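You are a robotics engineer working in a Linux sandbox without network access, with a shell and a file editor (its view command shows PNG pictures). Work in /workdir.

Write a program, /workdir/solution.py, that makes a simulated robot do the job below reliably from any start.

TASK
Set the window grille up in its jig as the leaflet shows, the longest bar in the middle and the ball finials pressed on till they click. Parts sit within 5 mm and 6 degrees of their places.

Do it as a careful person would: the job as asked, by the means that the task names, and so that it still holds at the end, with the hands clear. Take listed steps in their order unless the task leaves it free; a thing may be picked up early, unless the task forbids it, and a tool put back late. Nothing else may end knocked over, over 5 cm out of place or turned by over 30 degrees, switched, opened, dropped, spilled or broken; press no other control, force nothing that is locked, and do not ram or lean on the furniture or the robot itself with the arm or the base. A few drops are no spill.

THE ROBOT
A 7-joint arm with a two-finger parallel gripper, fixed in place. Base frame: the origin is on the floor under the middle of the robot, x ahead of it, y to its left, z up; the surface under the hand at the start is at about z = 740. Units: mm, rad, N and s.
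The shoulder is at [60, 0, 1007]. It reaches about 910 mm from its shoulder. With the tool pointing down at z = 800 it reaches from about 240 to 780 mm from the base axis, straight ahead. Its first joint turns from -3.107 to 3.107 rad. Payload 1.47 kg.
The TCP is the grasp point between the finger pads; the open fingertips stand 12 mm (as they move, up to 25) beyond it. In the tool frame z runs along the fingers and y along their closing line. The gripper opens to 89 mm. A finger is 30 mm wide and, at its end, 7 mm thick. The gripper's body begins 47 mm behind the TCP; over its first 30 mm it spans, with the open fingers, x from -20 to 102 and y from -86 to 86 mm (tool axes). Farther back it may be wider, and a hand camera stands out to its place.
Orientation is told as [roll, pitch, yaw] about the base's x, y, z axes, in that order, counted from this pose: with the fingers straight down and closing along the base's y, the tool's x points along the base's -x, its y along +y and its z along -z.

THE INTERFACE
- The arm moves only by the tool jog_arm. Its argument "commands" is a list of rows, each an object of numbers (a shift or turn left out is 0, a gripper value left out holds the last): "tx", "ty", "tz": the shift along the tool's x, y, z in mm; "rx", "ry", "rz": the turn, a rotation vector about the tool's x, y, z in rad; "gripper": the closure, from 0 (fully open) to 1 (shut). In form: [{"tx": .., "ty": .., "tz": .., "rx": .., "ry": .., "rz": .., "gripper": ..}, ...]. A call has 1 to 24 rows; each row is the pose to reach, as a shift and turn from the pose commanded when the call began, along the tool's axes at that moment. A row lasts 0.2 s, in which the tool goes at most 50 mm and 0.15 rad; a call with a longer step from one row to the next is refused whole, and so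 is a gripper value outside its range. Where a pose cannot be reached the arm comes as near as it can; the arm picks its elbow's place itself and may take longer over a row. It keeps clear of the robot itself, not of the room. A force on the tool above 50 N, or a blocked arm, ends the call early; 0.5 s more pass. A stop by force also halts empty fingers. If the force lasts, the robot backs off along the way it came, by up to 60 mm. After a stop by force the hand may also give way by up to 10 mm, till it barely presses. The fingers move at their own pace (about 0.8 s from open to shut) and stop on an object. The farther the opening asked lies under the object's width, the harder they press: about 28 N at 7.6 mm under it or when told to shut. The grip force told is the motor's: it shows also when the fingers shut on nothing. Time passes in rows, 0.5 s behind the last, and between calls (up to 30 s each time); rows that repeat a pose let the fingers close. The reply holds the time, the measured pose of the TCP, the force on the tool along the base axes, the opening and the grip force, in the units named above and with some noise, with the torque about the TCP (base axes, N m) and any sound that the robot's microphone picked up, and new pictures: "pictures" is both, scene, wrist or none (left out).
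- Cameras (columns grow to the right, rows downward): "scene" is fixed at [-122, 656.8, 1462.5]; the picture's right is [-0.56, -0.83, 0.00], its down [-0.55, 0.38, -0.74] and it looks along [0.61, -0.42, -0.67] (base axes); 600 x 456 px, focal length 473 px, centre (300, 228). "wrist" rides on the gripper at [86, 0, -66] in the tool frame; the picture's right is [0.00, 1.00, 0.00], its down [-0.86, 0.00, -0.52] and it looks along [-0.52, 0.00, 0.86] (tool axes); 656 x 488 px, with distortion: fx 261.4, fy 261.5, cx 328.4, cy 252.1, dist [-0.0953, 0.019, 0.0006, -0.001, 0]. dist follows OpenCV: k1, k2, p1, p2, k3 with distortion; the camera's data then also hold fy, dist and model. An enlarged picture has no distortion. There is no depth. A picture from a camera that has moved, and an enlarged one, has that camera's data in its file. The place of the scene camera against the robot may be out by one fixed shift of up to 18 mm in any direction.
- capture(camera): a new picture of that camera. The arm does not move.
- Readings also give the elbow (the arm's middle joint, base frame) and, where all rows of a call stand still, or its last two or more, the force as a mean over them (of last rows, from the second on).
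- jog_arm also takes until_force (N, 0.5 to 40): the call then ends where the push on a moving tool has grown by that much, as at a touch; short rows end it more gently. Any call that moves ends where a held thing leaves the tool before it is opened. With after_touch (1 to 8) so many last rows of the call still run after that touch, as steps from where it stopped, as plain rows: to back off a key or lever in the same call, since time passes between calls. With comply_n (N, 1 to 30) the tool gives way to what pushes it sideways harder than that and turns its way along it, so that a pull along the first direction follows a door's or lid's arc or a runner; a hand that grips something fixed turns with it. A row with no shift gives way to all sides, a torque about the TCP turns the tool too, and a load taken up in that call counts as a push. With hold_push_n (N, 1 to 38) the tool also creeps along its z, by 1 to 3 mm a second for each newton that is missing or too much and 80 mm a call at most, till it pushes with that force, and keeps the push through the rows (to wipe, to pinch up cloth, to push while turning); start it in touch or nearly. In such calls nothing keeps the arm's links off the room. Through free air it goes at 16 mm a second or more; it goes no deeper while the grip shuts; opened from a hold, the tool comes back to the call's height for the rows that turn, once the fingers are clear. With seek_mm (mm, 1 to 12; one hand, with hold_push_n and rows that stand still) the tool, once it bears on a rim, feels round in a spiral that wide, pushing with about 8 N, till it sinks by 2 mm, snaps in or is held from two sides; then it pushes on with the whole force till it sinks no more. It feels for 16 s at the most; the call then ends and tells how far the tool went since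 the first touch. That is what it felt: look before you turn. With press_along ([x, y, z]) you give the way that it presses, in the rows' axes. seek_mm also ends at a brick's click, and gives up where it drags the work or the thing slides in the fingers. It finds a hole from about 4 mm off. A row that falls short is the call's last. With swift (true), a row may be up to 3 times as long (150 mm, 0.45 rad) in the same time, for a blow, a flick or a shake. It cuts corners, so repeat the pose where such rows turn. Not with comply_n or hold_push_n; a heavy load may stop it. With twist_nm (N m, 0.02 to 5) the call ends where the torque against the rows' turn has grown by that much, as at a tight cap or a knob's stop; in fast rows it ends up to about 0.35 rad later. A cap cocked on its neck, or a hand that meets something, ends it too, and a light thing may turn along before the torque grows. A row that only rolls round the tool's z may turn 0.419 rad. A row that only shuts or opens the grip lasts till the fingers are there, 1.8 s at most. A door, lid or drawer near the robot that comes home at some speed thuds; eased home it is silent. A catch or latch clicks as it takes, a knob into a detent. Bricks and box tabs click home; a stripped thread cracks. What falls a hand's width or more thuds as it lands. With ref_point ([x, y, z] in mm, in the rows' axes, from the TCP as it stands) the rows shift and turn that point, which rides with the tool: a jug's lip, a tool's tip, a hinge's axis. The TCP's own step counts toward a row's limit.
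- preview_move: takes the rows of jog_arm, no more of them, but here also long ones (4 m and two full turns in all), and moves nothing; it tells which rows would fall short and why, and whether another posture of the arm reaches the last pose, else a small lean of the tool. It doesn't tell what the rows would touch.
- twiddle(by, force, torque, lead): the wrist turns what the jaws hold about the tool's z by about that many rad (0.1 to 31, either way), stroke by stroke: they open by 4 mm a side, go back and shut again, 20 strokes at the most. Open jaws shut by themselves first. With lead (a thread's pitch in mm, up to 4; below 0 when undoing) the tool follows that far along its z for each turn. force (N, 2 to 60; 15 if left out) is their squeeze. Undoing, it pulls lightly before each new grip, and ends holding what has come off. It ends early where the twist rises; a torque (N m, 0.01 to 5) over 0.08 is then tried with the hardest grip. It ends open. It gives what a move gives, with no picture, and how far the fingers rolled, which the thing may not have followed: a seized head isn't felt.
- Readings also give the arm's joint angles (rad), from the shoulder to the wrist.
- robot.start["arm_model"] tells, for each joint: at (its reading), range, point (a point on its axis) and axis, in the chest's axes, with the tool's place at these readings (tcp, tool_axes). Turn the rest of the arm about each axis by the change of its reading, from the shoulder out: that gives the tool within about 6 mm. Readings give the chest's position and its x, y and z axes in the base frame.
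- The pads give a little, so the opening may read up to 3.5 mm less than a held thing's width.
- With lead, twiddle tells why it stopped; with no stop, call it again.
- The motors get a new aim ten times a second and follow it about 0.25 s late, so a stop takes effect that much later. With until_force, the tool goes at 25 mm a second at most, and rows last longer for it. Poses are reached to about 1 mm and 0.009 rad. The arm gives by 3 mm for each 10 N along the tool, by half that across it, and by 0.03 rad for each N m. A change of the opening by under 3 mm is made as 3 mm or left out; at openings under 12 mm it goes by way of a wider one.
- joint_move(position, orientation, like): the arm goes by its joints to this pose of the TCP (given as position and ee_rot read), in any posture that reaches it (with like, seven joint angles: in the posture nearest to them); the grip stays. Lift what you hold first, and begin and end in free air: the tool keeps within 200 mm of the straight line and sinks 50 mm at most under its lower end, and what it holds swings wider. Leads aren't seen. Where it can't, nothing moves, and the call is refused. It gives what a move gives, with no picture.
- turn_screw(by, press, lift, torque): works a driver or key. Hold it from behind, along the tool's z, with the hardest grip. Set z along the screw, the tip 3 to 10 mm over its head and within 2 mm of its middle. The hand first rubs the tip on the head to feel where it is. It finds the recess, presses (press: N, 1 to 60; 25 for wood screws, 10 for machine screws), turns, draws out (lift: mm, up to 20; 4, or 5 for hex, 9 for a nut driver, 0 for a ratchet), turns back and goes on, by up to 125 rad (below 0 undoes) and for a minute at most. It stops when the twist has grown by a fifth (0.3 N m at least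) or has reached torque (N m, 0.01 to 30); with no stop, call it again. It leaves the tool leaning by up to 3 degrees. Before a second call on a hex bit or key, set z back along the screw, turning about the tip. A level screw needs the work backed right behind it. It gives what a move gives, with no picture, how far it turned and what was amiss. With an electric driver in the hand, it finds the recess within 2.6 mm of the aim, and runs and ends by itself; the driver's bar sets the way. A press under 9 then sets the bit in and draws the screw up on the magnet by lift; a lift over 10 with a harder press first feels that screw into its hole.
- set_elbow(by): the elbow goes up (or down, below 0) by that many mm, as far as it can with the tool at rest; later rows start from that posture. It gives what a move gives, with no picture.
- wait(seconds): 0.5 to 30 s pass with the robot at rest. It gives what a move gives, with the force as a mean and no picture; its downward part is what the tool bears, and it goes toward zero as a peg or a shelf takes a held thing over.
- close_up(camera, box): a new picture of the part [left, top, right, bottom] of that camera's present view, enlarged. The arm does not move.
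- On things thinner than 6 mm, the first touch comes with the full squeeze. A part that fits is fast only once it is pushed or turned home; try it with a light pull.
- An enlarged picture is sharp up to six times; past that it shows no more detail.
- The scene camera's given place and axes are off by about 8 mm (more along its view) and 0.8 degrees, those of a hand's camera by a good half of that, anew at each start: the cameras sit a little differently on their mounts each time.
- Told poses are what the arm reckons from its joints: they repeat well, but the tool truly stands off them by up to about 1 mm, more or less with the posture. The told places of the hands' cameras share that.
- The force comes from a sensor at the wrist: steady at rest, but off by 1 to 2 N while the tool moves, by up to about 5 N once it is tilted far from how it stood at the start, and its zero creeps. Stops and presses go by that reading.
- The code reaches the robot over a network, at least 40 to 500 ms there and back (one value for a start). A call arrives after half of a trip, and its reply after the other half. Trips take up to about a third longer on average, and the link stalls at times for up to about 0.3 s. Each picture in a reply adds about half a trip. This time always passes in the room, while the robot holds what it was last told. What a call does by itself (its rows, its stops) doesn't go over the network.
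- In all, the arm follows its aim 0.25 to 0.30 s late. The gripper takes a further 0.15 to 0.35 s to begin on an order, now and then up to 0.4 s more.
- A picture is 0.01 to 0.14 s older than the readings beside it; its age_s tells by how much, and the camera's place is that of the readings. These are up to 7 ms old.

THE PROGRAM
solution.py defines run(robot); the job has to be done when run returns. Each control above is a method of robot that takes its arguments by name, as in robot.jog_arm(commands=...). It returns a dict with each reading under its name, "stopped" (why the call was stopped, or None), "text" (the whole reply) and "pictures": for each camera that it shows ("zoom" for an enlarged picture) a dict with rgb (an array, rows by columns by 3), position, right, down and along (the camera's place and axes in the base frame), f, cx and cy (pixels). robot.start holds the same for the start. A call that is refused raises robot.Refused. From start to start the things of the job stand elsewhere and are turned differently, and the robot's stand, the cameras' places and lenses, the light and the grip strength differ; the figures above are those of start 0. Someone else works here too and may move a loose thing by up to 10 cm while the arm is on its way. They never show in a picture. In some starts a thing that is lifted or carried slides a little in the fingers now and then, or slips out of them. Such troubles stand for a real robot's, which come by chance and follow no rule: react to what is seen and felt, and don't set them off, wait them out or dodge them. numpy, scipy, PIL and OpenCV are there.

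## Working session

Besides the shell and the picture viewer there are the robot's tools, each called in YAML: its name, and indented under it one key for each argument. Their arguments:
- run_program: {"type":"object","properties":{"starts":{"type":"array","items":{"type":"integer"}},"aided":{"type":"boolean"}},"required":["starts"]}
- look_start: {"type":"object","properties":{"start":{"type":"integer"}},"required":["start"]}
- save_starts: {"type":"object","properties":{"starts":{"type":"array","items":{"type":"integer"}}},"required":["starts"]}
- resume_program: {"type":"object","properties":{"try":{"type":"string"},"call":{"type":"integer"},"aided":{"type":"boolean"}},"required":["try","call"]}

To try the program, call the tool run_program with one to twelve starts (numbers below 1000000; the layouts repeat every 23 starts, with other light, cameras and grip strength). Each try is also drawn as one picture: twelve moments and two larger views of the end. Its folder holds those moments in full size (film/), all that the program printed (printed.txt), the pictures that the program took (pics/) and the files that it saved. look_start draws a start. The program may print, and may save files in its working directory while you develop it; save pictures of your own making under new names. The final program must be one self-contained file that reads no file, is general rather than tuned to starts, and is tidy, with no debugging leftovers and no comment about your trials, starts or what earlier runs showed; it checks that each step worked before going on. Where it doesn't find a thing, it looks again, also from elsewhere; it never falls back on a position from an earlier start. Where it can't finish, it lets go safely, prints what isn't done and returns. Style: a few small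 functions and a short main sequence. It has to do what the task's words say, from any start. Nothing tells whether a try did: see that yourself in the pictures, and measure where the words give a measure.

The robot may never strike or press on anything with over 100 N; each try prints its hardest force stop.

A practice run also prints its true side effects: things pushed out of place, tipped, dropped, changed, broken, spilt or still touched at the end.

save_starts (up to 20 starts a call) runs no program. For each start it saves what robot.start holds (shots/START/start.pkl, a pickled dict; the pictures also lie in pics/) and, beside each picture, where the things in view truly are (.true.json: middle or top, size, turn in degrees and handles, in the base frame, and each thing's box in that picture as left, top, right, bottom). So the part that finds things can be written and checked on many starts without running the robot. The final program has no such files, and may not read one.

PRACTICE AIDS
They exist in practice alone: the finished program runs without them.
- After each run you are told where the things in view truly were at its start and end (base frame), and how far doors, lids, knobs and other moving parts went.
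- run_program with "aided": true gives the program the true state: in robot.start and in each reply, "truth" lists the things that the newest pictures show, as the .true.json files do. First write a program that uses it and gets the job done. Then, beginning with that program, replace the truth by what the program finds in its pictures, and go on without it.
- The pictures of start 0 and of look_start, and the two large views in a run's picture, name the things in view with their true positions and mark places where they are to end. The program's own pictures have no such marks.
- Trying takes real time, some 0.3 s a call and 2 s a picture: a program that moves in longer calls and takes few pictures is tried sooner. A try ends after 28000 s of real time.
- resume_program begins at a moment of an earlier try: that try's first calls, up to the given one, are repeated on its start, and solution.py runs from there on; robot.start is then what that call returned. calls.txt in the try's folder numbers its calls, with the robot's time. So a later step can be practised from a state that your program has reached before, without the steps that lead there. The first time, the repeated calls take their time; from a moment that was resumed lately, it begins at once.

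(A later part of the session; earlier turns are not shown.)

```bash
cd /workdir; cat src/e_spot.py src/f_plan.py
```

```text
# ---------------------------------------------------------------- spotting things in several pictures

class Hull:
    """How far the views agree that a colour fills the points of a region, from -1 to 1."""

    def __init__(self, views, weights, colour, wood, low, high, cell):
        self.views, self.region, self.images, self.levels = views, (low, high, cell), [], {}
        for view, weight in zip(views, weights):
            likeness = view.likeness(colour, wood)
            self.images.append(np.dstack([np.minimum(likeness, 1.5 * likeness) * weight, weight]).astype('f4'))

    def level(self, z):
        if z not in self.levels:
            total = sum(view.onto(image, *self.region, z) for view, image in zip(self.views, self.images))
            self.levels[z] = np.maximum(total[..., 0] / np.maximum(total[..., 1], 1), -1)
        return self.levels[z]


@functools.cache
def stencil(kind, rest):
    """Points in a thing and points around it as it rests on the bench, on a few levels."""
    T, gap = kind.rests[rest], 1.6 * kind.cell
    if kind is LEAFLET:
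        rises, across = np.arange(0, 200, 18), np.arange(-195, 200, 30)
        front, sides = grid([-10, -18, -26], across, [0]), grid([0], [-240, -225, 225, 240], rises)
        return apply(T, grid([0], across, rises)).round(), np.r_[front, apply(T, sides)].round()
    skin = apply(T, kind.shape.skin)
    low, high = skin.min(0), skin.max(0)
    bottom = max(low[2], JIG_TOP * (high[2] > 100))
    heights = np.arange(3 * ((high[2] - 1) // 3), bottom, -3 * np.ceil((high[2] - bottom) / 24))
    points = grid(*(np.arange(low[k] - 2 * gap, high[k] + 2 * gap, kind.cell / 3) for k in (0, 1)),
                  np.r_[heights[0] + 9 * np.arange(1, 3), heights])
    points = np.random.default_rng(0).permutation(points)[:60000]
    solid = kind.shape.holds(apply(inverse(T), points))
    away = cKDTree(skin).query(points, distance_upper_bound=2 * gap)[0]
    return points[solid][:160], points[~solid & (away > gap) & (away < 2 * gap)][:160]


def spot(kind, hull, height, allowed):
    """Scores and poses for things of this kind, best first; allowed tells at which places they can be."""
    low, _, cell = hull.region
    found = []
    for rest, T in enumerate(kind.rests):
        inner, outer = stencil(kind, rest)
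        points = np.r_[inner, outer]
        heights, storey = np.unique(points[:, 2], return_inverse=True)
        radii = np.linalg.norm(points[:, :2], axis=1)
        pad, core = int(radii.max() / cell) + 2, radii[:len(inner)].argmin()
        volume = np.pad([hull.level(height + z) for z in heights], ((0, 0), (pad, pad), (pad, pad)))
        near = np.ones((2 * int(max(radii[core], kind.shape.size / 16) / cell + 1) + 1,) * 2)
        cells = np.argwhere(cv2.dilate(hull.level(height + inner[core, 2]), near) > 0.2)
        cells = cells[allowed(low + cells * cell)]
        starts = (cells + pad) @ [volume.shape[2], 1]
        yaws = np.linspace(0, 360, int(4 * radii.max() / cell), endpoint=False)
        scores = np.zeros((len(yaws), len(cells)), 'f4')
        for yaw, score in zip(yaws, scores):
            x, y, _ = np.round(apply(turn('z', yaw), points) / cell).astype(int).T
            steps = (storey * volume.shape[1] + x) * volume.shape[2] + y
            likely = volume.ravel()[steps[:20, None] + starts].mean(0) > 0.1
            values = volume.ravel()[steps[:, None] + starts[likely]]
            score[likely] = values[:len(inner)].mean(0) - values[len(inner):].clip(0).mean(0)
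        found += [(score - 0.03 * rest, shift(*low + at * cell, height) @ turn('z', yaws[k]) @ T)
                  for score, k, at in zip(scores.max(0), scores.argmax(0), cells) if score > 0.1]
    return sorted(found, key=lambda entry: -entry[0])


def clash(a, b):
    """Whether two things would take up the same room."""
    if np.linalg.norm(a.place - b.place) > a.shape.size + b.shape.size:
        return False
    points = apply(inverse(b.T), a.points[:200])
    margin = 2 * a.kind.cell
    return np.mean(b.shape.tree.query(points, distance_upper_bound=margin)[0] < margin) > 0.3


class Bench:
    """What is known of the workplace: the bench itself, and the things that are fixed, loose or mounted."""

    def __init__(self, views, height):
        sheet = ((250, -400), (700, 600), 6, height)
        tints = np.concatenate([v.onto(v.tint, *sheet)[v.onto(v.uncovered(), *sheet) > 0.99] for v in views])
        self.wood = np.median(tints[np.abs(tints - np.median(tints, 0))[:, 0] < 0.12], 0)
        self.mount, self.height = np.eye(4), height
        self.fixtures, self.loose, self.mounted, self.mistakes = [], [], [], []
        self.find_top(views)

    @property
    def things(self):
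        return self.fixtures + self.loose + self.mounted

    def terrain(self, more=(), without=()):
        return Terrain([thing for thing in self.things + list(more) if thing not in without], self.height)

    def hazards(self, *more):
        """The terrain with all that may be there though it is not known to be."""
        unsure = any(self.missing(kind) for kind in BARS)
        racks = [Thing(GRILLE, thing.T) for thing in self.fixtures if thing.kind is BAR_RACK and unsure]
        return self.terrain([*more, *racks, *self.mistakes[-4:]])

    def around(self, thing):
        return [other for other in self.things if other is not thing]

    def gauge(self, views):
        """Finds out how the camera sits on the hand and where exactly the bench's top is."""
        self.mount, self.height = calibrate(views, self.wood, self.height)
        for view in views:
            view.T = view.told @ self.mount
        self.find_top(views)

    def find_top(self, views):
        """Maps how far each place lies inside the bench's edge."""
        weights = [view.uncovered() * self.sharpness(view) for view in views]
        hull = Hull(views, weights, 'wood', self.wood, MAP_LOW, MAP_HIGH, 5.0)
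        wood = cv2.medianBlur((hull.level(self.height) > 0.15).astype('u1'), 7)
        wood = cv2.morphologyEx(wood, cv2.MORPH_OPEN, cv2.getStructuringElement(cv2.MORPH_ELLIPSE, (11, 11)))
        outlines = cv2.findContours(wood, cv2.RETR_EXTERNAL, cv2.CHAIN_APPROX_SIMPLE)[0]
        if not outlines:
            raise Trouble('no bench is to be seen')
        corners = cv2.boxPoints(cv2.minAreaRect(max(outlines, key=cv2.contourArea))).round().astype('i4')
        self.top = 5 * cv2.distanceTransform(cv2.fillConvexPoly(0 * wood, corners, 1), cv2.DIST_L2, 5)

    def sharpness(self, view):
        return np.minimum(500 ** 2 / ((view.floor_points(self.height) - view.eye) ** 2).sum(2), 1).astype('f4')

    def cells(self, places):
        cells = np.clip(np.round((places[..., :2] - MAP_LOW) / 5), 0, np.array(self.top.shape) - 1).astype(int)
        return cells[..., 0], cells[..., 1]

    def inset(self, places):
        return self.top[self.cells(places)]

    def dismiss(self, thing):
        """Strikes off a thing that turned out not to be there."""
        (self.loose if thing.kind.grips else self.fixtures).remove(thing)
        self.mistakes.append(thing)

    def free_rests(self, kind, shoulder):
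        """Ways for a part to lie on the clearest patches of the bench that are not behind the jig, best first."""
        free, rests = (self.top > 0).astype('u1'), []
        for thing in self.things:
            for far in (1, 1.15, 1.3, 1.45) if thing.kind is JIG else [1]:
                free[self.cells(shoulder + (thing.points - shoulder) * far)] = 0
        room = (5 * cv2.distanceTransform(free, cv2.DIST_L2, 5)).clip(0, 90)
        places = np.insert(MAP_LOW + 20 * np.argwhere(free[::4, ::4]), 2, self.height, 1)
        for T, yaw in itertools.product([T for T in kind.rests if Thing(kind, T).foot[2] < 1], range(0, 360, 30)):
            part = Thing(kind, turn('z', yaw) @ shift(*-Thing(kind, T).middle[:2]) @ T)
            clear = room[self.cells(places[:, None] + part.points[:60])].min(1)
            merit = clear - ((np.linalg.norm((places - shoulder)[:, :2], axis=1) - 480) / 22) ** 2 - 1e3 * (clear < 15)
            for _ in range(3):
                best = merit.argmax()
                rests.append((merit[best], Thing(kind, shift(*places[best]) @ part.T)))
                merit[np.linalg.norm(places - places[best], axis=1) < 100] = -np.inf
        return [rest for merit, rest in sorted(rests, key=lambda entry: -entry[0]) if merit > -100]

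    def missing(self, kind):
        return STOCK[kind] - sum(thing.kind is kind for thing in self.things)

    def find(self, views):
        """Looks in the views for all that is missing."""
        cells = np.argwhere(self.top)
        low, high = MAP_LOW + 5 * cells.min(0), MAP_LOW + 5 * cells.max(0)
        anywhere = [self.sharpness(view) for view in views]
        on_top = [self.inset(view.floor_points(self.height)) > 5 for view in views]
        for colour, kinds in itertools.groupby(filter(self.missing, STOCK), lambda kind: kind.colour):
            known, kinds = [thing for thing in self.things if thing.kind.colour != 'pale'], list(kinds)
            weights = (view.uncovered(known) * sharp * (top | (colour == 'paper'))
                       for view, sharp, top in zip(views, anywhere, on_top))
            hull = Hull(views, weights, colour, self.wood, low, high, min(kind.cell for kind in kinds))
            for kind in kinds:
                (self.loose if kind.grips else self.fixtures).extend(self.best(kind, self.missing(kind), hull))
            del hull

    def possible(self, places):
        """Whether a thing can stand at these places: on the bench, in sight, and not under the leaflet."""
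        shelter = Terrain([thing for thing in self.fixtures if thing.kind is LEAFLET], self.height)
        exposed = shelter.depths(np.insert(places, 2, self.height + 40, 1))[:, 4] < 0
        return exposed & (self.inset(places) > 8) & (np.hypot(*places.T) < 1100)

    def best(self, kind, count, hull):
        """The likeliest things of one kind, told by their colour and then by their edges."""
        taken = [thing for thing in self.things if (thing.kind.colour == 'pale') == (kind.colour == 'pale')]
        mistakes, rated = [thing for thing in self.mistakes if thing.kind is kind], []
        for score, T in spot(kind, hull, self.height, self.possible):
            thing = Thing(kind, T)
            if len(rated) == count + 2 + len(mistakes) or (score < 0.25 and kind.grips):
                break
            if not any(clash(thing, other) for other in taken):
                taken.append(Thing(kind, T))
                yaw = min(25, np.degrees(2.6 * kind.cell / kind.shape.size))
                views = sorted(hull.views, key=lambda view: view.remoteness(thing))[:5]
                match = fit(thing, views, self.things, (0.7 * kind.cell, 0.7 * kind.cell, 1.5), (0.5, 0.5, yaw))
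                rated.append((score + match - 0.25 * sum(clash(thing, other) for other in mistakes), thing))
                thing.note = (score, match)
        self.rated = sorted(rated, key=lambda entry: -entry[0])
        return [thing for _, thing in sorted(rated, key=lambda entry: -entry[0])[:count]]


# ---------------------------------------------------------------- keeping clear of things

class Terrain:
    """The heights of all that stands in the way, widened by margins of 1.5, 3, 6, 12 and 24 mm."""

    def __init__(self, things, height):
        tops, levels = np.zeros(((MAP_HIGH - MAP_LOW) / 1.5).astype(int), 'f4'), []
        self.height, self.last = height, np.array(tops.shape) - 1
        for thing in things:
            points = apply(thing.T, thing.shape.skin)
            np.maximum.at(tops, self.cells(points), points[:, 2].astype('f4'))
        for step in range(1, 17):
            tops = cv2.dilate(tops, cv2.getStructuringElement((cv2.MORPH_CROSS, cv2.MORPH_RECT)[step % 2], (3, 3)))
            if step in (1, 2, 4, 8, 16):
                levels.append(np.maximum(tops + 0.6 * step, height + 0.6))
        self.levels = np.dstack(levels)

    def cells(self, points):
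        return tuple(np.moveaxis(np.clip(np.round((points[..., :2] - MAP_LOW) / 1.5), 0, self.last).astype(int), -1, 0))

    def depths(self, points):
        """How far each point lies under each of the levels."""
        return self.levels[self.cells(points)] - points[..., 2:]

    def headroom(self, points):
        """How far the points have to rise before they can travel, also over small parts that have strayed."""
        return max(self.depths(points)[..., 3].max(), self.height + 55 - points[..., 2].min())

    def crowding(self, points):
        """How hemmed in the points are: infinitely, if they would hit something."""
        counts = (self.depths(points) > 0).sum(0)
        return np.inf if counts[0] else np.sqrt(counts[1:]) @ [0.5, 0.12, 0.04, 0.015]


class Pilot(Arm):
    """An arm that finds its own way; load holds points on the carried part, in the tool's frame."""

    def __init__(self, robot):
        super().__init__(robot)
        self.load, self.wrist = np.zeros((0, 3)), robot.start['pictures']['wrist']
        self.camera, self.luck = inverse(self.at) @ camera_pose(self.wrist), np.random.default_rng(0)

    @property
    def points(self):
        width = round(self.opening)
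        return np.r_[envelope() if width > 80 else hand_points(width, width), self.load]

    def apart(self, points):
        """Whether the points keep away from the robot's own column."""
        return np.linalg.norm(points[..., :2] - self.kin.shoulder[:2], axis=-1).min() > 110

    def links_free(self, q, terrain):
        around = np.array([[0, 0, -60], [40, 0, -40], [-40, 0, -40], [0, 40, -40], [0, -40, -40]])
        return terrain.depths(self.kin.links(q)[:, :, None] + around)[..., 4].max((1, 2)) < 0

    def rate(self, poses, points, terrain, rise=0.0):
        """The posture for each pose of the tool, and the cost of getting there from rise mm above."""
        costs, highs, postures = np.full(len(poses), np.inf), np.array(poses), np.zeros((len(poses), 7))
        for k, (T, spots) in enumerate(zip(poses, itertools.cycle(points))):
            if T[2, 2] < -0.25 and self.apart(spots := apply(T, spots)):
                costs[k] = terrain.crowding(spots) + 1 + T[2, 2]
                highs[k, 2, 3] += max(rise, terrain.headroom(spots[::3]) + 12)
        free = np.isfinite(costs)
        if free.any():
            postures[free], strain = self.kin.solve(np.array(poses)[free])
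            above, reached = self.kin.follow(highs[free], postures[free])
            reached &= self.links_free(postures[free], terrain)
            costs[free] += np.where(reached, np.maximum(strain, self.kin.strain(above)), np.inf)
        return postures, costs

    def passable(self, a, b, terrain):
        """Whether the arm can go by its joints from one posture to the other."""
        for step in (0.2, 0.02):
            postures = np.linspace(a, b, int(np.abs(a - b).max() / step) + 2)
            points = apply(self.kin.forward(postures)[0], self.points[::3])
            if terrain.headroom(points) > 0 or not self.apart(points) or not self.links_free(postures, terrain).all():
                return False
        return True

    def exits(self, T, q, terrain, winding):
        """Ways out of a pose, as the pose straight above it to begin with and the postures to go through from there."""
        least = max(terrain.headroom(apply(T, self.points)) + 12, 0)
        poses = np.array([shift(z=least + more) @ T for more in (0, 50, 110, 180)])
        postures, reached = self.kin.follow(poses, np.tile(q, (len(poses), 1)))
        exits = [(T, [q]) for T, q in zip(poses[reached], postures[reached])] or [(T, [q])]
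        if winding:
            T, (q,) = exits[-1]
            inward = unit((self.kin.shoulder - T[:3, 3]) * [1, 1, 0])
            goals = np.array([shift(*UP * up + inward * pull) @ T for up in (0, 50, 120, 200, 300)
                              for pull in (0, 80, 200, -100)])
            postures, reached = self.kin.follow(goals, np.tile(q, (len(goals), 1)), 8, 10)
            others = np.clip(q + self.luck.normal(0, 0.35, (40, 7)), self.kin.low, self.kin.high)
            others = others[self.kin.forward(others)[0][:, 2, 3] > T[2, 3] + 40]
            exits += [(T, [q, via]) for via in np.r_[postures[reached], others] if self.passable(q, via, terrain)]
        return exits

    def routes(self, T, q, terrain):
        """Free ways to the pose, as the pose to rise to and the postures to go through, the short ones first."""
        for winding in (False, True):
            ways = itertools.product(self.exits(self.aim, self.q, terrain, winding), self.exits(T, q, terrain, winding))
            for (leave, out), (_, back) in sorted(ways, key=lambda way: np.linalg.norm(
                    np.diff([self.q, *way[0][1], *way[1][1][::-1], q], axis=0), axis=1).sum()):
                if self.passable(out[-1], back[-1], terrain):
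                    yield leave, out[1:] + back[::-1]

    def slide(self, T, speed):
        if np.abs(self.aim - T).max() > 0.02 and not self.jog(T, speed):
            raise Trouble('the hand was stopped on its way')

    def rise(self, terrain):
        """Lifts the tool straight up until it is clear of everything."""
        lift = terrain.headroom(apply(self.at, self.points)) + 12
        self.slide(shift(z=lift * (lift > 5)) @ self.aim, 100)

    def spread(self, width, terrain):
        """Lifts the empty hand until the fingers are free to move, and sets them to that opening."""
        if (lift := terrain.headroom(apply(self.at, envelope()))) > -7:
            self.jog(shift(z=lift + 12) @ self.aim, 100)
        if abs(self.opening - width) > 1:
            self.set_fingers(width)

    def go(self, T, q, terrain):
        """Takes the tool to a pose, in a posture like q, over the top of all that is in between."""
        for leave, postures in self.routes(T, q, terrain):
            if leave[2, 3] > self.aim[2, 3] + 3:
                self.slide(leave, 100)
            for posture in postures:
                if np.abs(posture - self.q).max() > 0.015:
                    self.swing(posture)
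            return self.slide(T, 80)
        raise Trouble('there is no free way for the arm')

    def settle(self, T):
        """Nudges the tool until it is measured at this pose."""
        for _ in range(2):
            if not self.jog(T @ inverse(self.at) @ self.aim, 40, rest=1):
                raise Trouble('the hand was stopped on its way')

    def face(self, point, sight, distance, terrain):
        """Brings the camera to look at a point from about that far, as nearly along sight as it can."""
        poses = np.array([hand(yaw, tilt) for yaw in range(0, 360, 15) for tilt in range(-45, 61, 15)] * 3)
        cameras, extra = poses @ self.camera, np.repeat([0, 50, 120], len(poses) // 3)
        sights = cameras[:, :3, :3] @ unit(np.array([0, -0.15, 1]))
        poses[:, :3, 3] = point - sights * (distance + extra[:, None]) - cameras[:, :3, 3]
        lines = point - sights[:, None] * np.linspace(45, distance, 25)[:, None]
        blind = (terrain.depths(lines)[..., 1] > 0).any(1)
        wishes = 6 * np.linalg.norm(sights - unit(sight), axis=1) + extra / 80 + 2.5 * blind
        best = wishes.argsort()[:120]
        postures, costs = self.rate(poses[best], [np.r_[self.points[::2], self.points[::6] + [0, 0, 20]]], terrain)
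        k = np.argmin(costs + wishes[best])
        if not np.isfinite(costs[k]):
            raise Trouble('there is nowhere to look from')
        self.go(poses[best][k], postures[k], terrain)

    def view(self, mount=np.eye(4), points=None):
        """A picture of the wrist camera, enlarged round the points if there are any."""
        self.pause()
        if points is None:
            return View(self.call('capture', camera='wrist')['pictures']['wrist'], self.at, self.opening, mount)
        seen = apply(inverse(self.at @ self.camera @ mount), points)
        seen = np.c_[np.clip(seen[:, :2] / seen[:, 2:].clip(1), -1.4, 1.4), np.ones(len(seen))]
        pixels = cv2.projectPoints(seen, np.zeros(3), np.zeros(3), lens(self.wrist), np.array(self.wrist['dist']))[0][:, 0]
        size = np.array(self.wrist['rgb'].shape[1::-1])
        half = size / 2 * np.clip(((np.ptp(pixels, axis=0) + 40) / size).max(), 0.17, 0.8)
        middle = np.clip((pixels.min(0) + pixels.max(0)) / 2, half, size - half)
        box = np.r_[middle - half, middle + half].round().astype(int).tolist()
        return View(self.call('close_up', camera='wrist', box=box)['pictures']['zoom'], self.at, self.opening, mount)
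```

```bash
cd /workdir; cat src/g_work.py src/h_main.py
```

```text
# ---------------------------------------------------------------- handling the parts

SURE_MATCH, FAIR_MATCH = 0.45, 0.28
HOVER = 32


def spiral(step):
    """A small level shift that is a little wider and goes another way at each step."""
    return shift(*apply(turn('z', 137.5 * step), [np.sqrt(step), 0, 0]))


class Seat:
    """Where a part is to go: its pose against a guide, if there is one, and how far above that it may be let go."""

    def __init__(self, kind, T, guide=None, drop=4.0):
        self.kind, self.offset, self.guide, self.drop, self.part = kind, T, guide, drop, None

    @property
    def T(self):
        return self.guide.T @ self.offset if self.guide else self.offset

    def raised(self, height):
        return shift(*height * (self.guide.T[:3, 2] if self.guide else UP)) @ self.T

    def entry(self, terrain):
        """How far above its seat the part hangs free."""
        return terrain.depths(apply(self.T, self.kind.shape.skin))[:, 0].max() + 4


class Fitter:
    """Finds the parts, takes them and sets them in their seats; part is the one in the hand."""

    def __init__(self, robot):
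        self.arm, self.bench, self.part = Pilot(robot), None, None
        self.setbacks, self.urgent = 0, []

    # Looking

    def tour(self, stops, terrain, mount):
        """Pictures from stops given as (bearing, distance, height, yaw, tilt) round the shoulder."""
        views = []
        for bearing, distance, height, yaw, tilt in stops:
            T = shift(*self.arm.kin.shoulder[:2]) @ turn('z', bearing) @ shift(distance, 0, height) @ hand(yaw, tilt)
            postures, costs = self.arm.rate([T], [self.arm.points], terrain)
            if np.isfinite(costs[0]):
                self.arm.go(T, postures[0], terrain)
                views.append(self.arm.view(mount))
        return views

    def survey(self, anew=False):
        """Looks the whole bench over for all that is missing, or for all loose parts anew; from other places each time."""
        known = self.bench is not None
        terrain = self.bench.hazards() if known and not self.bench.missing(LEAFLET) else Terrain([], 950)
        mount, offset = (self.bench.mount, self.arm.luck.uniform(-12, 12)) if known else (np.eye(4), 0)
        self.arm.spread(89, terrain)
        views = self.tour([(a + offset, 420, 1220, 0, 30) for a in (-40, 0, 40, 80)], terrain, mount)
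        bench = self.bench or Bench(views, 740.0)
        bearings = [a + offset for a in range(132, -133, -12)
                    if bench.inset(apply(turn('z', a + offset), [520, 0, 0]) + self.arm.kin.shoulder) > 50]
        looks = itertools.cycle([(540, 1060, 35, 30), (370, 1060, 65, 15), (540, 1060, -35, 30), (370, 1060, -65, 15)])
        views += self.tour([(a, *look) for a, look in zip(bearings, looks)], terrain, mount)
        if not known:
            bench.gauge(views)
        if anew:
            bench.loose.clear()
        bench.find(views)
        self.bench = bench

    def look(self, thing, bearing, slant):
        """A close picture of the thing, seen toward that bearing and so many degrees off the vertical."""
        sight = apply(turn('z', bearing) @ turn('y', -slant), -UP)
        self.arm.face(thing.middle, sight, 170 + 0.4 * thing.shape.size, self.bench.hazards(thing))
        return self.arm.view(self.bench.mount, np.r_[thing.points + 10, thing.points - 10])

    def examine(self, thing):
        """Takes the thing's exact pose from two close pictures; False if it is not there."""
        others, outward = self.bench.around(thing), heading(thing.place - self.arm.kin.shoulder)
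        self.arm.spread(89, self.bench.terrain())
        views = [self.look(thing, outward + side, 30) for side in (-55, 55)]
        yaw, loose = min(12, 500 / thing.shape.size), thing in self.bench.loose
        rise, lean = (3, yaw / 4) if loose else (0.1, 0.02)
        fit_likeliest(thing, views, others, (3, 3, rise), (lean, lean, yaw))
        if loose:
            search(thing, views, others, self.bench.height)
        match = fit_likeliest(thing, views, others, (1, 1, rise / 3), (lean, lean, yaw / 2))
        singly = [fit(Thing(thing.kind, thing.T), [view], others, (0.8, 0.8, 0.8), (0.1, 0.1, 0.1)) for view in views]
        match = max(match, np.mean(singly))
        thing.examined = (credible(thing, match, views, others, self.bench.height) if loose else match) > thing.kind.sure
        return thing.examined

    def stock(self, kind):
        """The things of a kind that are not mounted, each seen from close by; looks round again while any is missing."""
        bench = self.bench
        pool = bench.loose if kind.grips else bench.fixtures
        for surveys in range(5):
            if surveys:
                self.survey()
            for thing in [thing for thing in pool if thing.kind is kind and not thing.examined]:
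                if not self.examine(thing):
                    bench.dismiss(thing)
            if not bench.missing(kind):
                break
        things = [thing for thing in pool if thing.kind is kind]
        if not things:
            raise Trouble(f'no {kind.name} is to be found')
        return things

    def take_stock(self):
        """Finds all the parts and fixtures."""
        for kind in STOCK:
            if kind is not LEAFLET:
                with contextlib.suppress(Trouble):
                    self.stock(kind)
        self.find_urgent()

    # Planning

    def placings(self, seat, holds, terrain, slack=0.0):
        """For each hold the cost, the part's spin and the posture of the best way into the seat."""
        ways = [(k, spin, drop, shift(z=drop) @ T) for k, hold in enumerate(holds)
                for spin, T in zip(seat.kind.spins, seat.T @ seat.kind.spins @ inverse(hold.held))
                if T[2, 2] < -0.25 and (drop := hold.shortfall(T, terrain)) <= seat.drop + slack]
        entry = seat.entry(terrain)
        postures, costs = self.arm.rate([way[3] for way in ways], [holds[way[0]].points for way in ways], terrain,
                                        entry + HOVER)
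        best, foot = [(np.inf, None, None)] * len(holds), Thing(seat.kind, seat.T).foot
        for (k, spin, drop, T), q, cost in zip(ways, postures, costs):
            sight = np.linspace((T @ self.arm.camera)[:3, 3], foot, 40) + UP * (entry + 12)
            cost += 2 * np.sqrt(drop) + 3 * max(T[2, 0] - 0.3, 0) + 3 * (terrain.depths(sight)[:, 1] > 0).any()
            best[k] = min(best[k], (cost, spin, q), key=lambda way: way[0])
        return best

    def takings(self, thing, more=(), without=()):
        """Ways to take hold of the thing, as (cost, thing, grip, the tool's pose, posture)."""
        terrain, ways, parts = self.bench.terrain(more, [thing, *without]), [], thing.T @ thing.kind.spins
        for grip in thing.kind.grips:
            tools = parts @ inverse(grip.held)
            askew = np.abs(np.arccos(parts[:, 2, 2].clip(-1, 1)) - np.arccos(grip.attitude[2, 2]))
            level = np.abs(tools[:, 2, 1]) < np.abs(tools[:, 2, 1]).min() + np.maximum(1.2 * askew, 0.12)
            for T in tools[level & (askew < 0.9) & (tools[:, 2, 2] < -0.25)]:
                if (drop := grip.shortfall(T, terrain)) < 3:
                    ways.append((grip, drop, shift(z=drop) @ T))
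        postures, costs = self.arm.rate([way[2] for way in ways], [way[0].points for way in ways], terrain, 70)
        return [(cost + grip.cost + drop / 2, thing, grip, T, q)
                for (grip, drop, T), q, cost in zip(ways, postures, costs) if np.isfinite(cost)]

    def plans(self, takings, seat):
        """Those of the takings that bring the part into the seat, best first."""
        grips = list(dict.fromkeys(way[2] for way in takings))
        terrain = self.bench.terrain(without=[way[1] for way in takings])
        onward = {grip: way[0] for grip, way in zip(grips, self.placings(seat, grips, terrain))}
        plans = [(cost + onward[way[1]] + self.arm.luck.uniform(0, self.setbacks) - 5 * (way[0] in self.urgent), *way)
                 for cost, *way in takings if np.isfinite(onward[way[1]])]
        return sorted(plans, key=lambda plan: plan[0])

    def stopover(self, takings, rests):
        """The best of the takings that bring the part to the first of these rests that it can get to, and its seat."""
        for rest in rests:
            if plans := self.plans(takings, seat := Seat(rest.kind, rest.T, drop=7 if rest.kind is RAIL else 4)):
                return plans[0][1:], seat
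        raise Trouble('a part cannot be taken hold of')

    def choose(self, things, seat):
        """A way to take one of the things, and where to: the seat, or a stopover on the bench for a better grip."""
        astray = [thing for thing in things if np.linalg.norm(thing.place - seat.T[:3, 3]) < 25]
        takings = [way for thing in astray or things for way in self.takings(thing)]
        if plans := self.plans(takings, seat):
            return plans[0][1:], seat
        rests = self.bench.free_rests(seat.kind, self.arm.kin.shoulder) if takings else []
        later = self.plans([way for rest in rests[:24] for way in self.takings(rest)], seat)
        return self.stopover(takings, dict.fromkeys([plan[1] for plan in later] + rests))

    def find_urgent(self):
        """Notes the parts that can be got at now, but hardly once the bars stand in the jig."""
        bars = [thing for thing in self.bench.loose if thing.kind in BARS]
        grille = [Thing(GRILLE, self.stock(JIG)[0].T)]
        self.urgent = [thing for thing in self.bench.loose if thing not in bars
                       and (later := len(self.takings(thing, grille, bars))) < 4 and len(self.takings(thing)) > later]

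    # Handling

    def take(self, thing, hold, T, q):
        """Takes hold of the thing with the tool at T and lifts it clear."""
        arm, bench, terrain = self.arm, self.bench, self.bench.terrain()
        arm.spread(hold.width + SLACK, terrain)
        arm.go(shift(z=55) @ T, q, terrain)
        before, thing.examined = thing.T, False
        view = arm.view(bench.mount, thing.points)
        yaw = min(3, 200 / thing.shape.size)
        if fit(thing, [view], bench.around(thing), (1.5, 1.5, 0.4), (0.5, 0.5, yaw)) < thing.kind.sure:
            thing.T = before
            raise Trouble(f'the {thing.kind.name} is not where it was')
        T = thing.T @ inverse(before) @ T
        arm.settle(shift(z=arm.at[2, 3] - T[2, 3]) @ T)
        arm.jog(shift(z=T[2, 3] - arm.at[2, 3]) @ arm.aim, 20, until_force=6)
        if arm.at[2, 3] > T[2, 3] + 2:
            raise Trouble(f'the fingers do not get round the {thing.kind.name}')
        arm.set_fingers(0)
        if not self.grips(hold.width):
            arm.set_fingers(hold.width + SLACK)
            bench.dismiss(thing)
            raise Trouble(f'the fingers missed the {thing.kind.name}')
        bench.loose.remove(thing)
        self.part, self.origin, self.taken_at = thing, Seat(thing.kind, thing.T, drop=12), (T, q)
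        self.hold = Hold(hold.held, hold.width)
        self.carry(inverse(arm.at) @ thing.T)
        arm.jog(shift(z=10) @ arm.aim, 25)
        arm.rise(bench.terrain())
        self.check_hold(arm.view(bench.mount, apply(arm.at, arm.load)))

    def grips(self, width):
        return width - 4.5 < self.arm.opening < width + 6

    def carry(self, held):
        self.hold.held, self.arm.load = held, apply(held, self.part.shape.sample)

    def check_hold(self, *views):
        """Makes sure that the part is still in the fingers, and takes its pose there from the views."""
        part, at = self.part, self.arm.at
        views, roll, pads = [view.carried(at) for view in views], 4 if part.kind is FINIAL else 0.3, at @ shift(z=14)

        def guess(play, doubt, jolt=np.eye(4)):
            thing, swing = Thing(part.kind, jolt @ at @ self.hold.held), play * np.clip(200 / part.shape.size, 1, 3)
            return fit(thing, views, self.bench.things, (play, 0.5, play), (roll, swing, roll), pads) - doubt, thing.T

        if not self.grips(self.hold.width):
            raise Trouble(f'the {part.kind.name} has slipped out')
        guesses = [guess(0.4, 0), guess(1.5, 0.025), guess(6, 0.06)]
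        guesses += [guess(2, 0.035, shift(z=-slide)) for slide in (6, 12, 18, 24)]
        if max(match for match, _ in guesses) < SURE_MATCH:
            guesses += [guess(5, 0.1, pads @ turn('y', angle) @ inverse(pads)) for angle in range(-90, 91, 10)]
        match, T = max(guesses, key=lambda entry: entry[0])
        if match < FAIR_MATCH:
            raise Trouble(f'the {part.kind.name} is not seen in the fingers')
        part.T = T
        self.carry(inverse(at) @ T)

    def poised(self, seat, spin, height):
        """The tool's pose, close to the present one, that holds the part so high over its seat."""
        T = seat.raised(height) @ spin @ inverse(self.hold.held)
        if np.linalg.norm(rotvec(self.arm.aim[:3, :3].T @ T[:3, :3])) > 0.4:
            raise Trouble(f'the {seat.kind.name} has turned in the fingers')
        return T

    def line_up(self, seat, spin, height):
        """Looks at the part and at its guide from two heights over the seat, until they are seen to be in line."""
        arm, guide, views = self.arm, seat.guide, []
        home = guide and guide.T
        for above in (HOVER, 12, 22, 6):
            before = self.poised(seat, spin, height + above)
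            arm.jog(before, 80)
            target = seat.raised(height - 30)[:3, 3]
            views = views[-1:] + [arm.view(self.bench.mount, np.r_[apply(arm.at, arm.load), [target - 15, target + 15]])]
            self.check_hold(*views)
            if len(views) < 2:
                continue
            if guide:
                guide.T, lean = home, 0.8 if guide.kind in BARS else 0.05
                if fit(guide, views, self.bench.around(guide) + [self.part], (0.8, 0.8, 0.3), (lean, lean, 0.2),
                       shift(*guide.foot)) < FAIR_MATCH:
                    guide.T = home
            after = self.poised(seat, spin, height + above)
            if np.linalg.norm(apply(after, arm.load) - apply(before, arm.load), axis=1).max() < 5:
                return

    def lower(self, T, engaged):
        """Lowers the tool to T, feeling round where it sticks less than engaged mm from there.

        False if the part does not get there, nor so far in that it cannot but follow its guide when let go.
        """
        arm = self.arm
        bias, lowest, pecks = inverse(arm.at) @ arm.aim, np.inf, 0
        while pecks < 8:
            aside = spiral(max(pecks - 1, 0))
            if pecks > 1:
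                arm.jog(shift(z=2) @ arm.aim, 20)
                arm.jog(aside @ shift(z=arm.at[2, 3] - T[2, 3]) @ T @ bias, 20)
            arm.jog(aside @ shift(z=-1.5) @ T @ bias, 15, until_force=14 if pecks else 7)
            left = arm.at[2, 3] - T[2, 3]
            if left < 3 or not self.grips(self.hold.width) or (pecks and left > engaged):
                break
            pecks, lowest = 1 if left < lowest - 5 else pecks + 1, min(lowest, left)
        if left >= 3 and self.part.kind is FINIAL and self.grips(self.hold.width):
            arm.seek()
        return arm.at[2, 3] - T[2, 3] < np.clip(engaged - 11, 3, 22) and self.grips(self.hold.width)

    def press(self, clicks):
        """Presses down until the count of clicks heard has passed that number; False if it does not."""
        arm, start, calm = self.arm, self.arm.aim, self.arm.force[2]
        while arm.clicks == clicks and arm.force[2] - calm < 39 and start[2, 3] - arm.aim[2, 3] < 26:
            arm.jog(shift(z=-2.5) @ arm.aim, 10)
        arm.jog(start, 20)
        return arm.clicks > clicks

    def put(self, seat):
        """Sets the held part in the seat, a finial until it clicks, and takes the hand away."""
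        arm, terrain, clicks = self.arm, self.bench.terrain(), self.arm.clicks
        cost, spin, q = self.placings(seat, [self.hold], terrain, 2)[0]
        if not np.isfinite(cost):
            raise Trouble(f'the {seat.kind.name} does not go in as it is held')
        entry, snaps = seat.entry(terrain), seat.kind is FINIAL and seat.guide
        arm.go(seat.raised(entry + HOVER) @ spin @ inverse(self.hold.held), q, terrain)
        for attempt in range(6):
            self.line_up(seat, spin, entry)
            T = self.poised(seat, spin, 0)
            drop = max(self.hold.shortfall(T, terrain), 2.0 if snaps else 0)
            if drop > seat.drop + 3:
                raise Trouble(f'the {seat.kind.name} does not go in as it is held')
            arm.settle(spiral(attempt) @ self.poised(seat, spin, entry))
            if self.lower(spiral(attempt) @ shift(z=drop) @ T, entry - drop - 9) and (not snaps or self.press(clicks)):
                return self.let_go(seat.T)
            arm.jog(shift(z=T[2, 3] + entry - arm.at[2, 3] + 5) @ arm.aim, 30)
        raise Trouble(f'the {seat.kind.name} does not go in')

    def let_go(self, T):
        """Opens the fingers, leaving the part at about this pose."""
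        self.arm.jog(shift(z=max(self.arm.at[2, 3] - self.arm.aim[2, 3], 0)) @ self.arm.aim, 20)
        self.arm.set_fingers(self.hold.width + SLACK)
        self.part.T, self.part.examined = T, False
        self.bench.loose.append(self.part)
        self.part, self.arm.load = None, np.zeros((0, 3))
        self.arm.rise(self.bench.terrain())

    def lay_down(self):
        """Lays the held part on a clear patch of the bench."""
        terrain = self.bench.terrain()
        for rest in self.bench.free_rests(self.part.kind, self.arm.kin.shoulder):
            if np.isfinite(self.placings(seat := Seat(rest.kind, rest.T, drop=10), [self.hold], terrain)[0][0]):
                return self.put(seat)

    def feel_down(self):
        """Lowers a part that hangs askew in the fingers to where it was taken, by feel."""
        arm, terrain, (T, q) = self.arm, self.bench.terrain(), self.taken_at
        arm.load = np.vstack([apply(turn('y', angle), arm.load[::6]) for angle in range(-90, 91, 15)])
        arm.go(shift(z=max(terrain.headroom(apply(T, arm.points)), 0)) @ T, q, terrain)
        arm.jog(shift(z=3) @ T, 25, until_force=6)
        self.let_go(self.origin.T)

    def recover(self):
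        """Frees the hand after trouble: a part that is still held goes back where it came from, or on the bench."""
        for way_out in (lambda: self.put(self.origin), self.lay_down, self.feel_down):
            self.arm.pause()
            if self.part and self.arm.opening > 5:
                with contextlib.suppress(Trouble):
                    self.arm.rise(self.bench.terrain())
                    way_out()
        if self.part:
            self.arm.set_fingers(self.hold.width + 2 * SLACK)
        self.part, self.arm.load = None, np.zeros((0, 3))

    @contextlib.contextmanager
    def attempt(self):
        """Guards a try: after trouble the hand is freed, and after repeated trouble all is looked for anew."""
        try:
            yield
        except Trouble as trouble:
            print(f'Trying again: {trouble}.')
            self.recover()
            self.setbacks += 1
            if self.setbacks % 3 == 0:
                with contextlib.suppress(Trouble):
                    self.survey(anew=True)

    def sits(self, thing, seat):
        """Whether the thing is seen to sit in its seat."""
        jig = self.stock(JIG)[0]
        outward = heading(jig.T[:3, 1] * np.sign(jig.T[:3, 1] @ (jig.place - self.arm.kin.shoulder)))
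        self.arm.spread(89, self.bench.terrain())
        views, lean = [], min(2.5, 200 / thing.shape.size)
        for side, slant in ((20, 50), (-35, 45), (60, 35)):
            views.append(self.look(Thing(seat.kind, seat.T), outward + side, slant))
            thing.T = seat.T
            match = fit(thing, views, self.bench.around(thing), (1.5, 1.5, 2.5), (lean, lean, lean))
            off = np.abs(thing.points - apply(seat.T, thing.shape.sample)).max(0)
            if match > FAIR_MATCH and off[2] < 3.5 and off[:2].max() < 5.5:
                thing.T = seat.T
                fit(thing, views, self.bench.around(thing), (1.2, 1.2, 0.2), (0.01, 0.01, lean / 2))
                return True
        return False

    def make_room(self):
        """Moves the parts that the grille would wall in to the open bench."""
        self.setbacks = 0
        for _ in range(8):
            with self.attempt():
                self.take_stock()
                if not self.urgent:
                    return
                thing = self.urgent[self.setbacks % len(self.urgent)]
                way, seat = self.stopover(self.takings(thing), self.bench.free_rests(thing.kind, self.arm.kin.shoulder))
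                self.take(*way)
                self.put(seat)

    def confirm(self, seat):
        """Looks whether the part is still in its seat, and sets one there anew if it is not."""
        if seat.part in self.bench.mounted and not self.sits(seat.part, seat):
            self.bench.mounted.remove(seat.part)
        if seat.part not in self.bench.mounted:
            self.install(seat)

    def install(self, seat, supports=()):
        """Brings a part of the right kind into the seat, trying again after any trouble; returns the part."""
        self.setbacks = 0
        for _ in range(12):
            with self.attempt():
                for support in supports:
                    self.confirm(support)
                (thing, *way), goal = self.choose(self.stock(seat.kind), seat)
                self.take(thing, *way)
                self.put(goal)
                if goal is seat and self.sits(thing, seat):
                    self.bench.loose.remove(thing)
                    self.bench.mounted.append(thing)
                    seat.part = thing
                    return thing
        raise Trouble(f'a {seat.kind.name} could not be set in its place')


# ---------------------------------------------------------------- the job

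def build(fitter):
    """The leaflet's steps, in their order."""
    fitter.survey()
    fitter.take_stock()
    jig = fitter.stock(JIG)[0]
    base = fitter.install(Seat(RAIL, shift(z=JIG_TOP + 4), jig))
    fitter.make_room()
    bars = {}
    for k, kind in ((0, SHORT_BAR), (4, SHORT_BAR), (1, MEDIUM_BAR), (3, MEDIUM_BAR), (2, LONG_BAR)):
        top = SOCKET_FLOOR - kind.shape.low[2]
        bars[k] = fitter.install(Seat(kind, shift(STATIONS[k], 0, top - JIG_TOP - 4), base))
    for k in (0, 2, 4):
        foot = bars[k].shape.low[2] - SOCKET_FLOOR
        fitter.install(Seat(SLEEVE, shift(z=foot + JIG_TOP + 38), bars[k], drop=85))
    middle = fitter.install(Seat(RAIL, base.T @ shift(z=68), drop=55))
    rings = [Seat(RING, shift(x, 0, 27) @ turn('x', 90), middle) for x in STATIONS[:4] + PITCH / 2]
    for seat in rings:
        fitter.install(seat)
    fitter.install(Seat(RAIL, base.T @ shift(z=122), drop=15), supports=rings)
    for k in (0, 4, 1, 3, 2):
        fitter.install(Seat(FINIAL, shift(z=12), bars[k]))


def run(robot):
    fitter = Fitter(robot)
    try:
        build(fitter)
    except Trouble as trouble:
        mounted = [thing.kind for thing in fitter.bench.mounted] if fitter.bench else []
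        left = [f'{count - mounted.count(kind)} x {kind.name}' for kind, count in STOCK.items()
                if kind.grips and mounted.count(kind) < count]
        print(f'Stopped, as {trouble}. Not mounted: {", ".join(left)}.')
```

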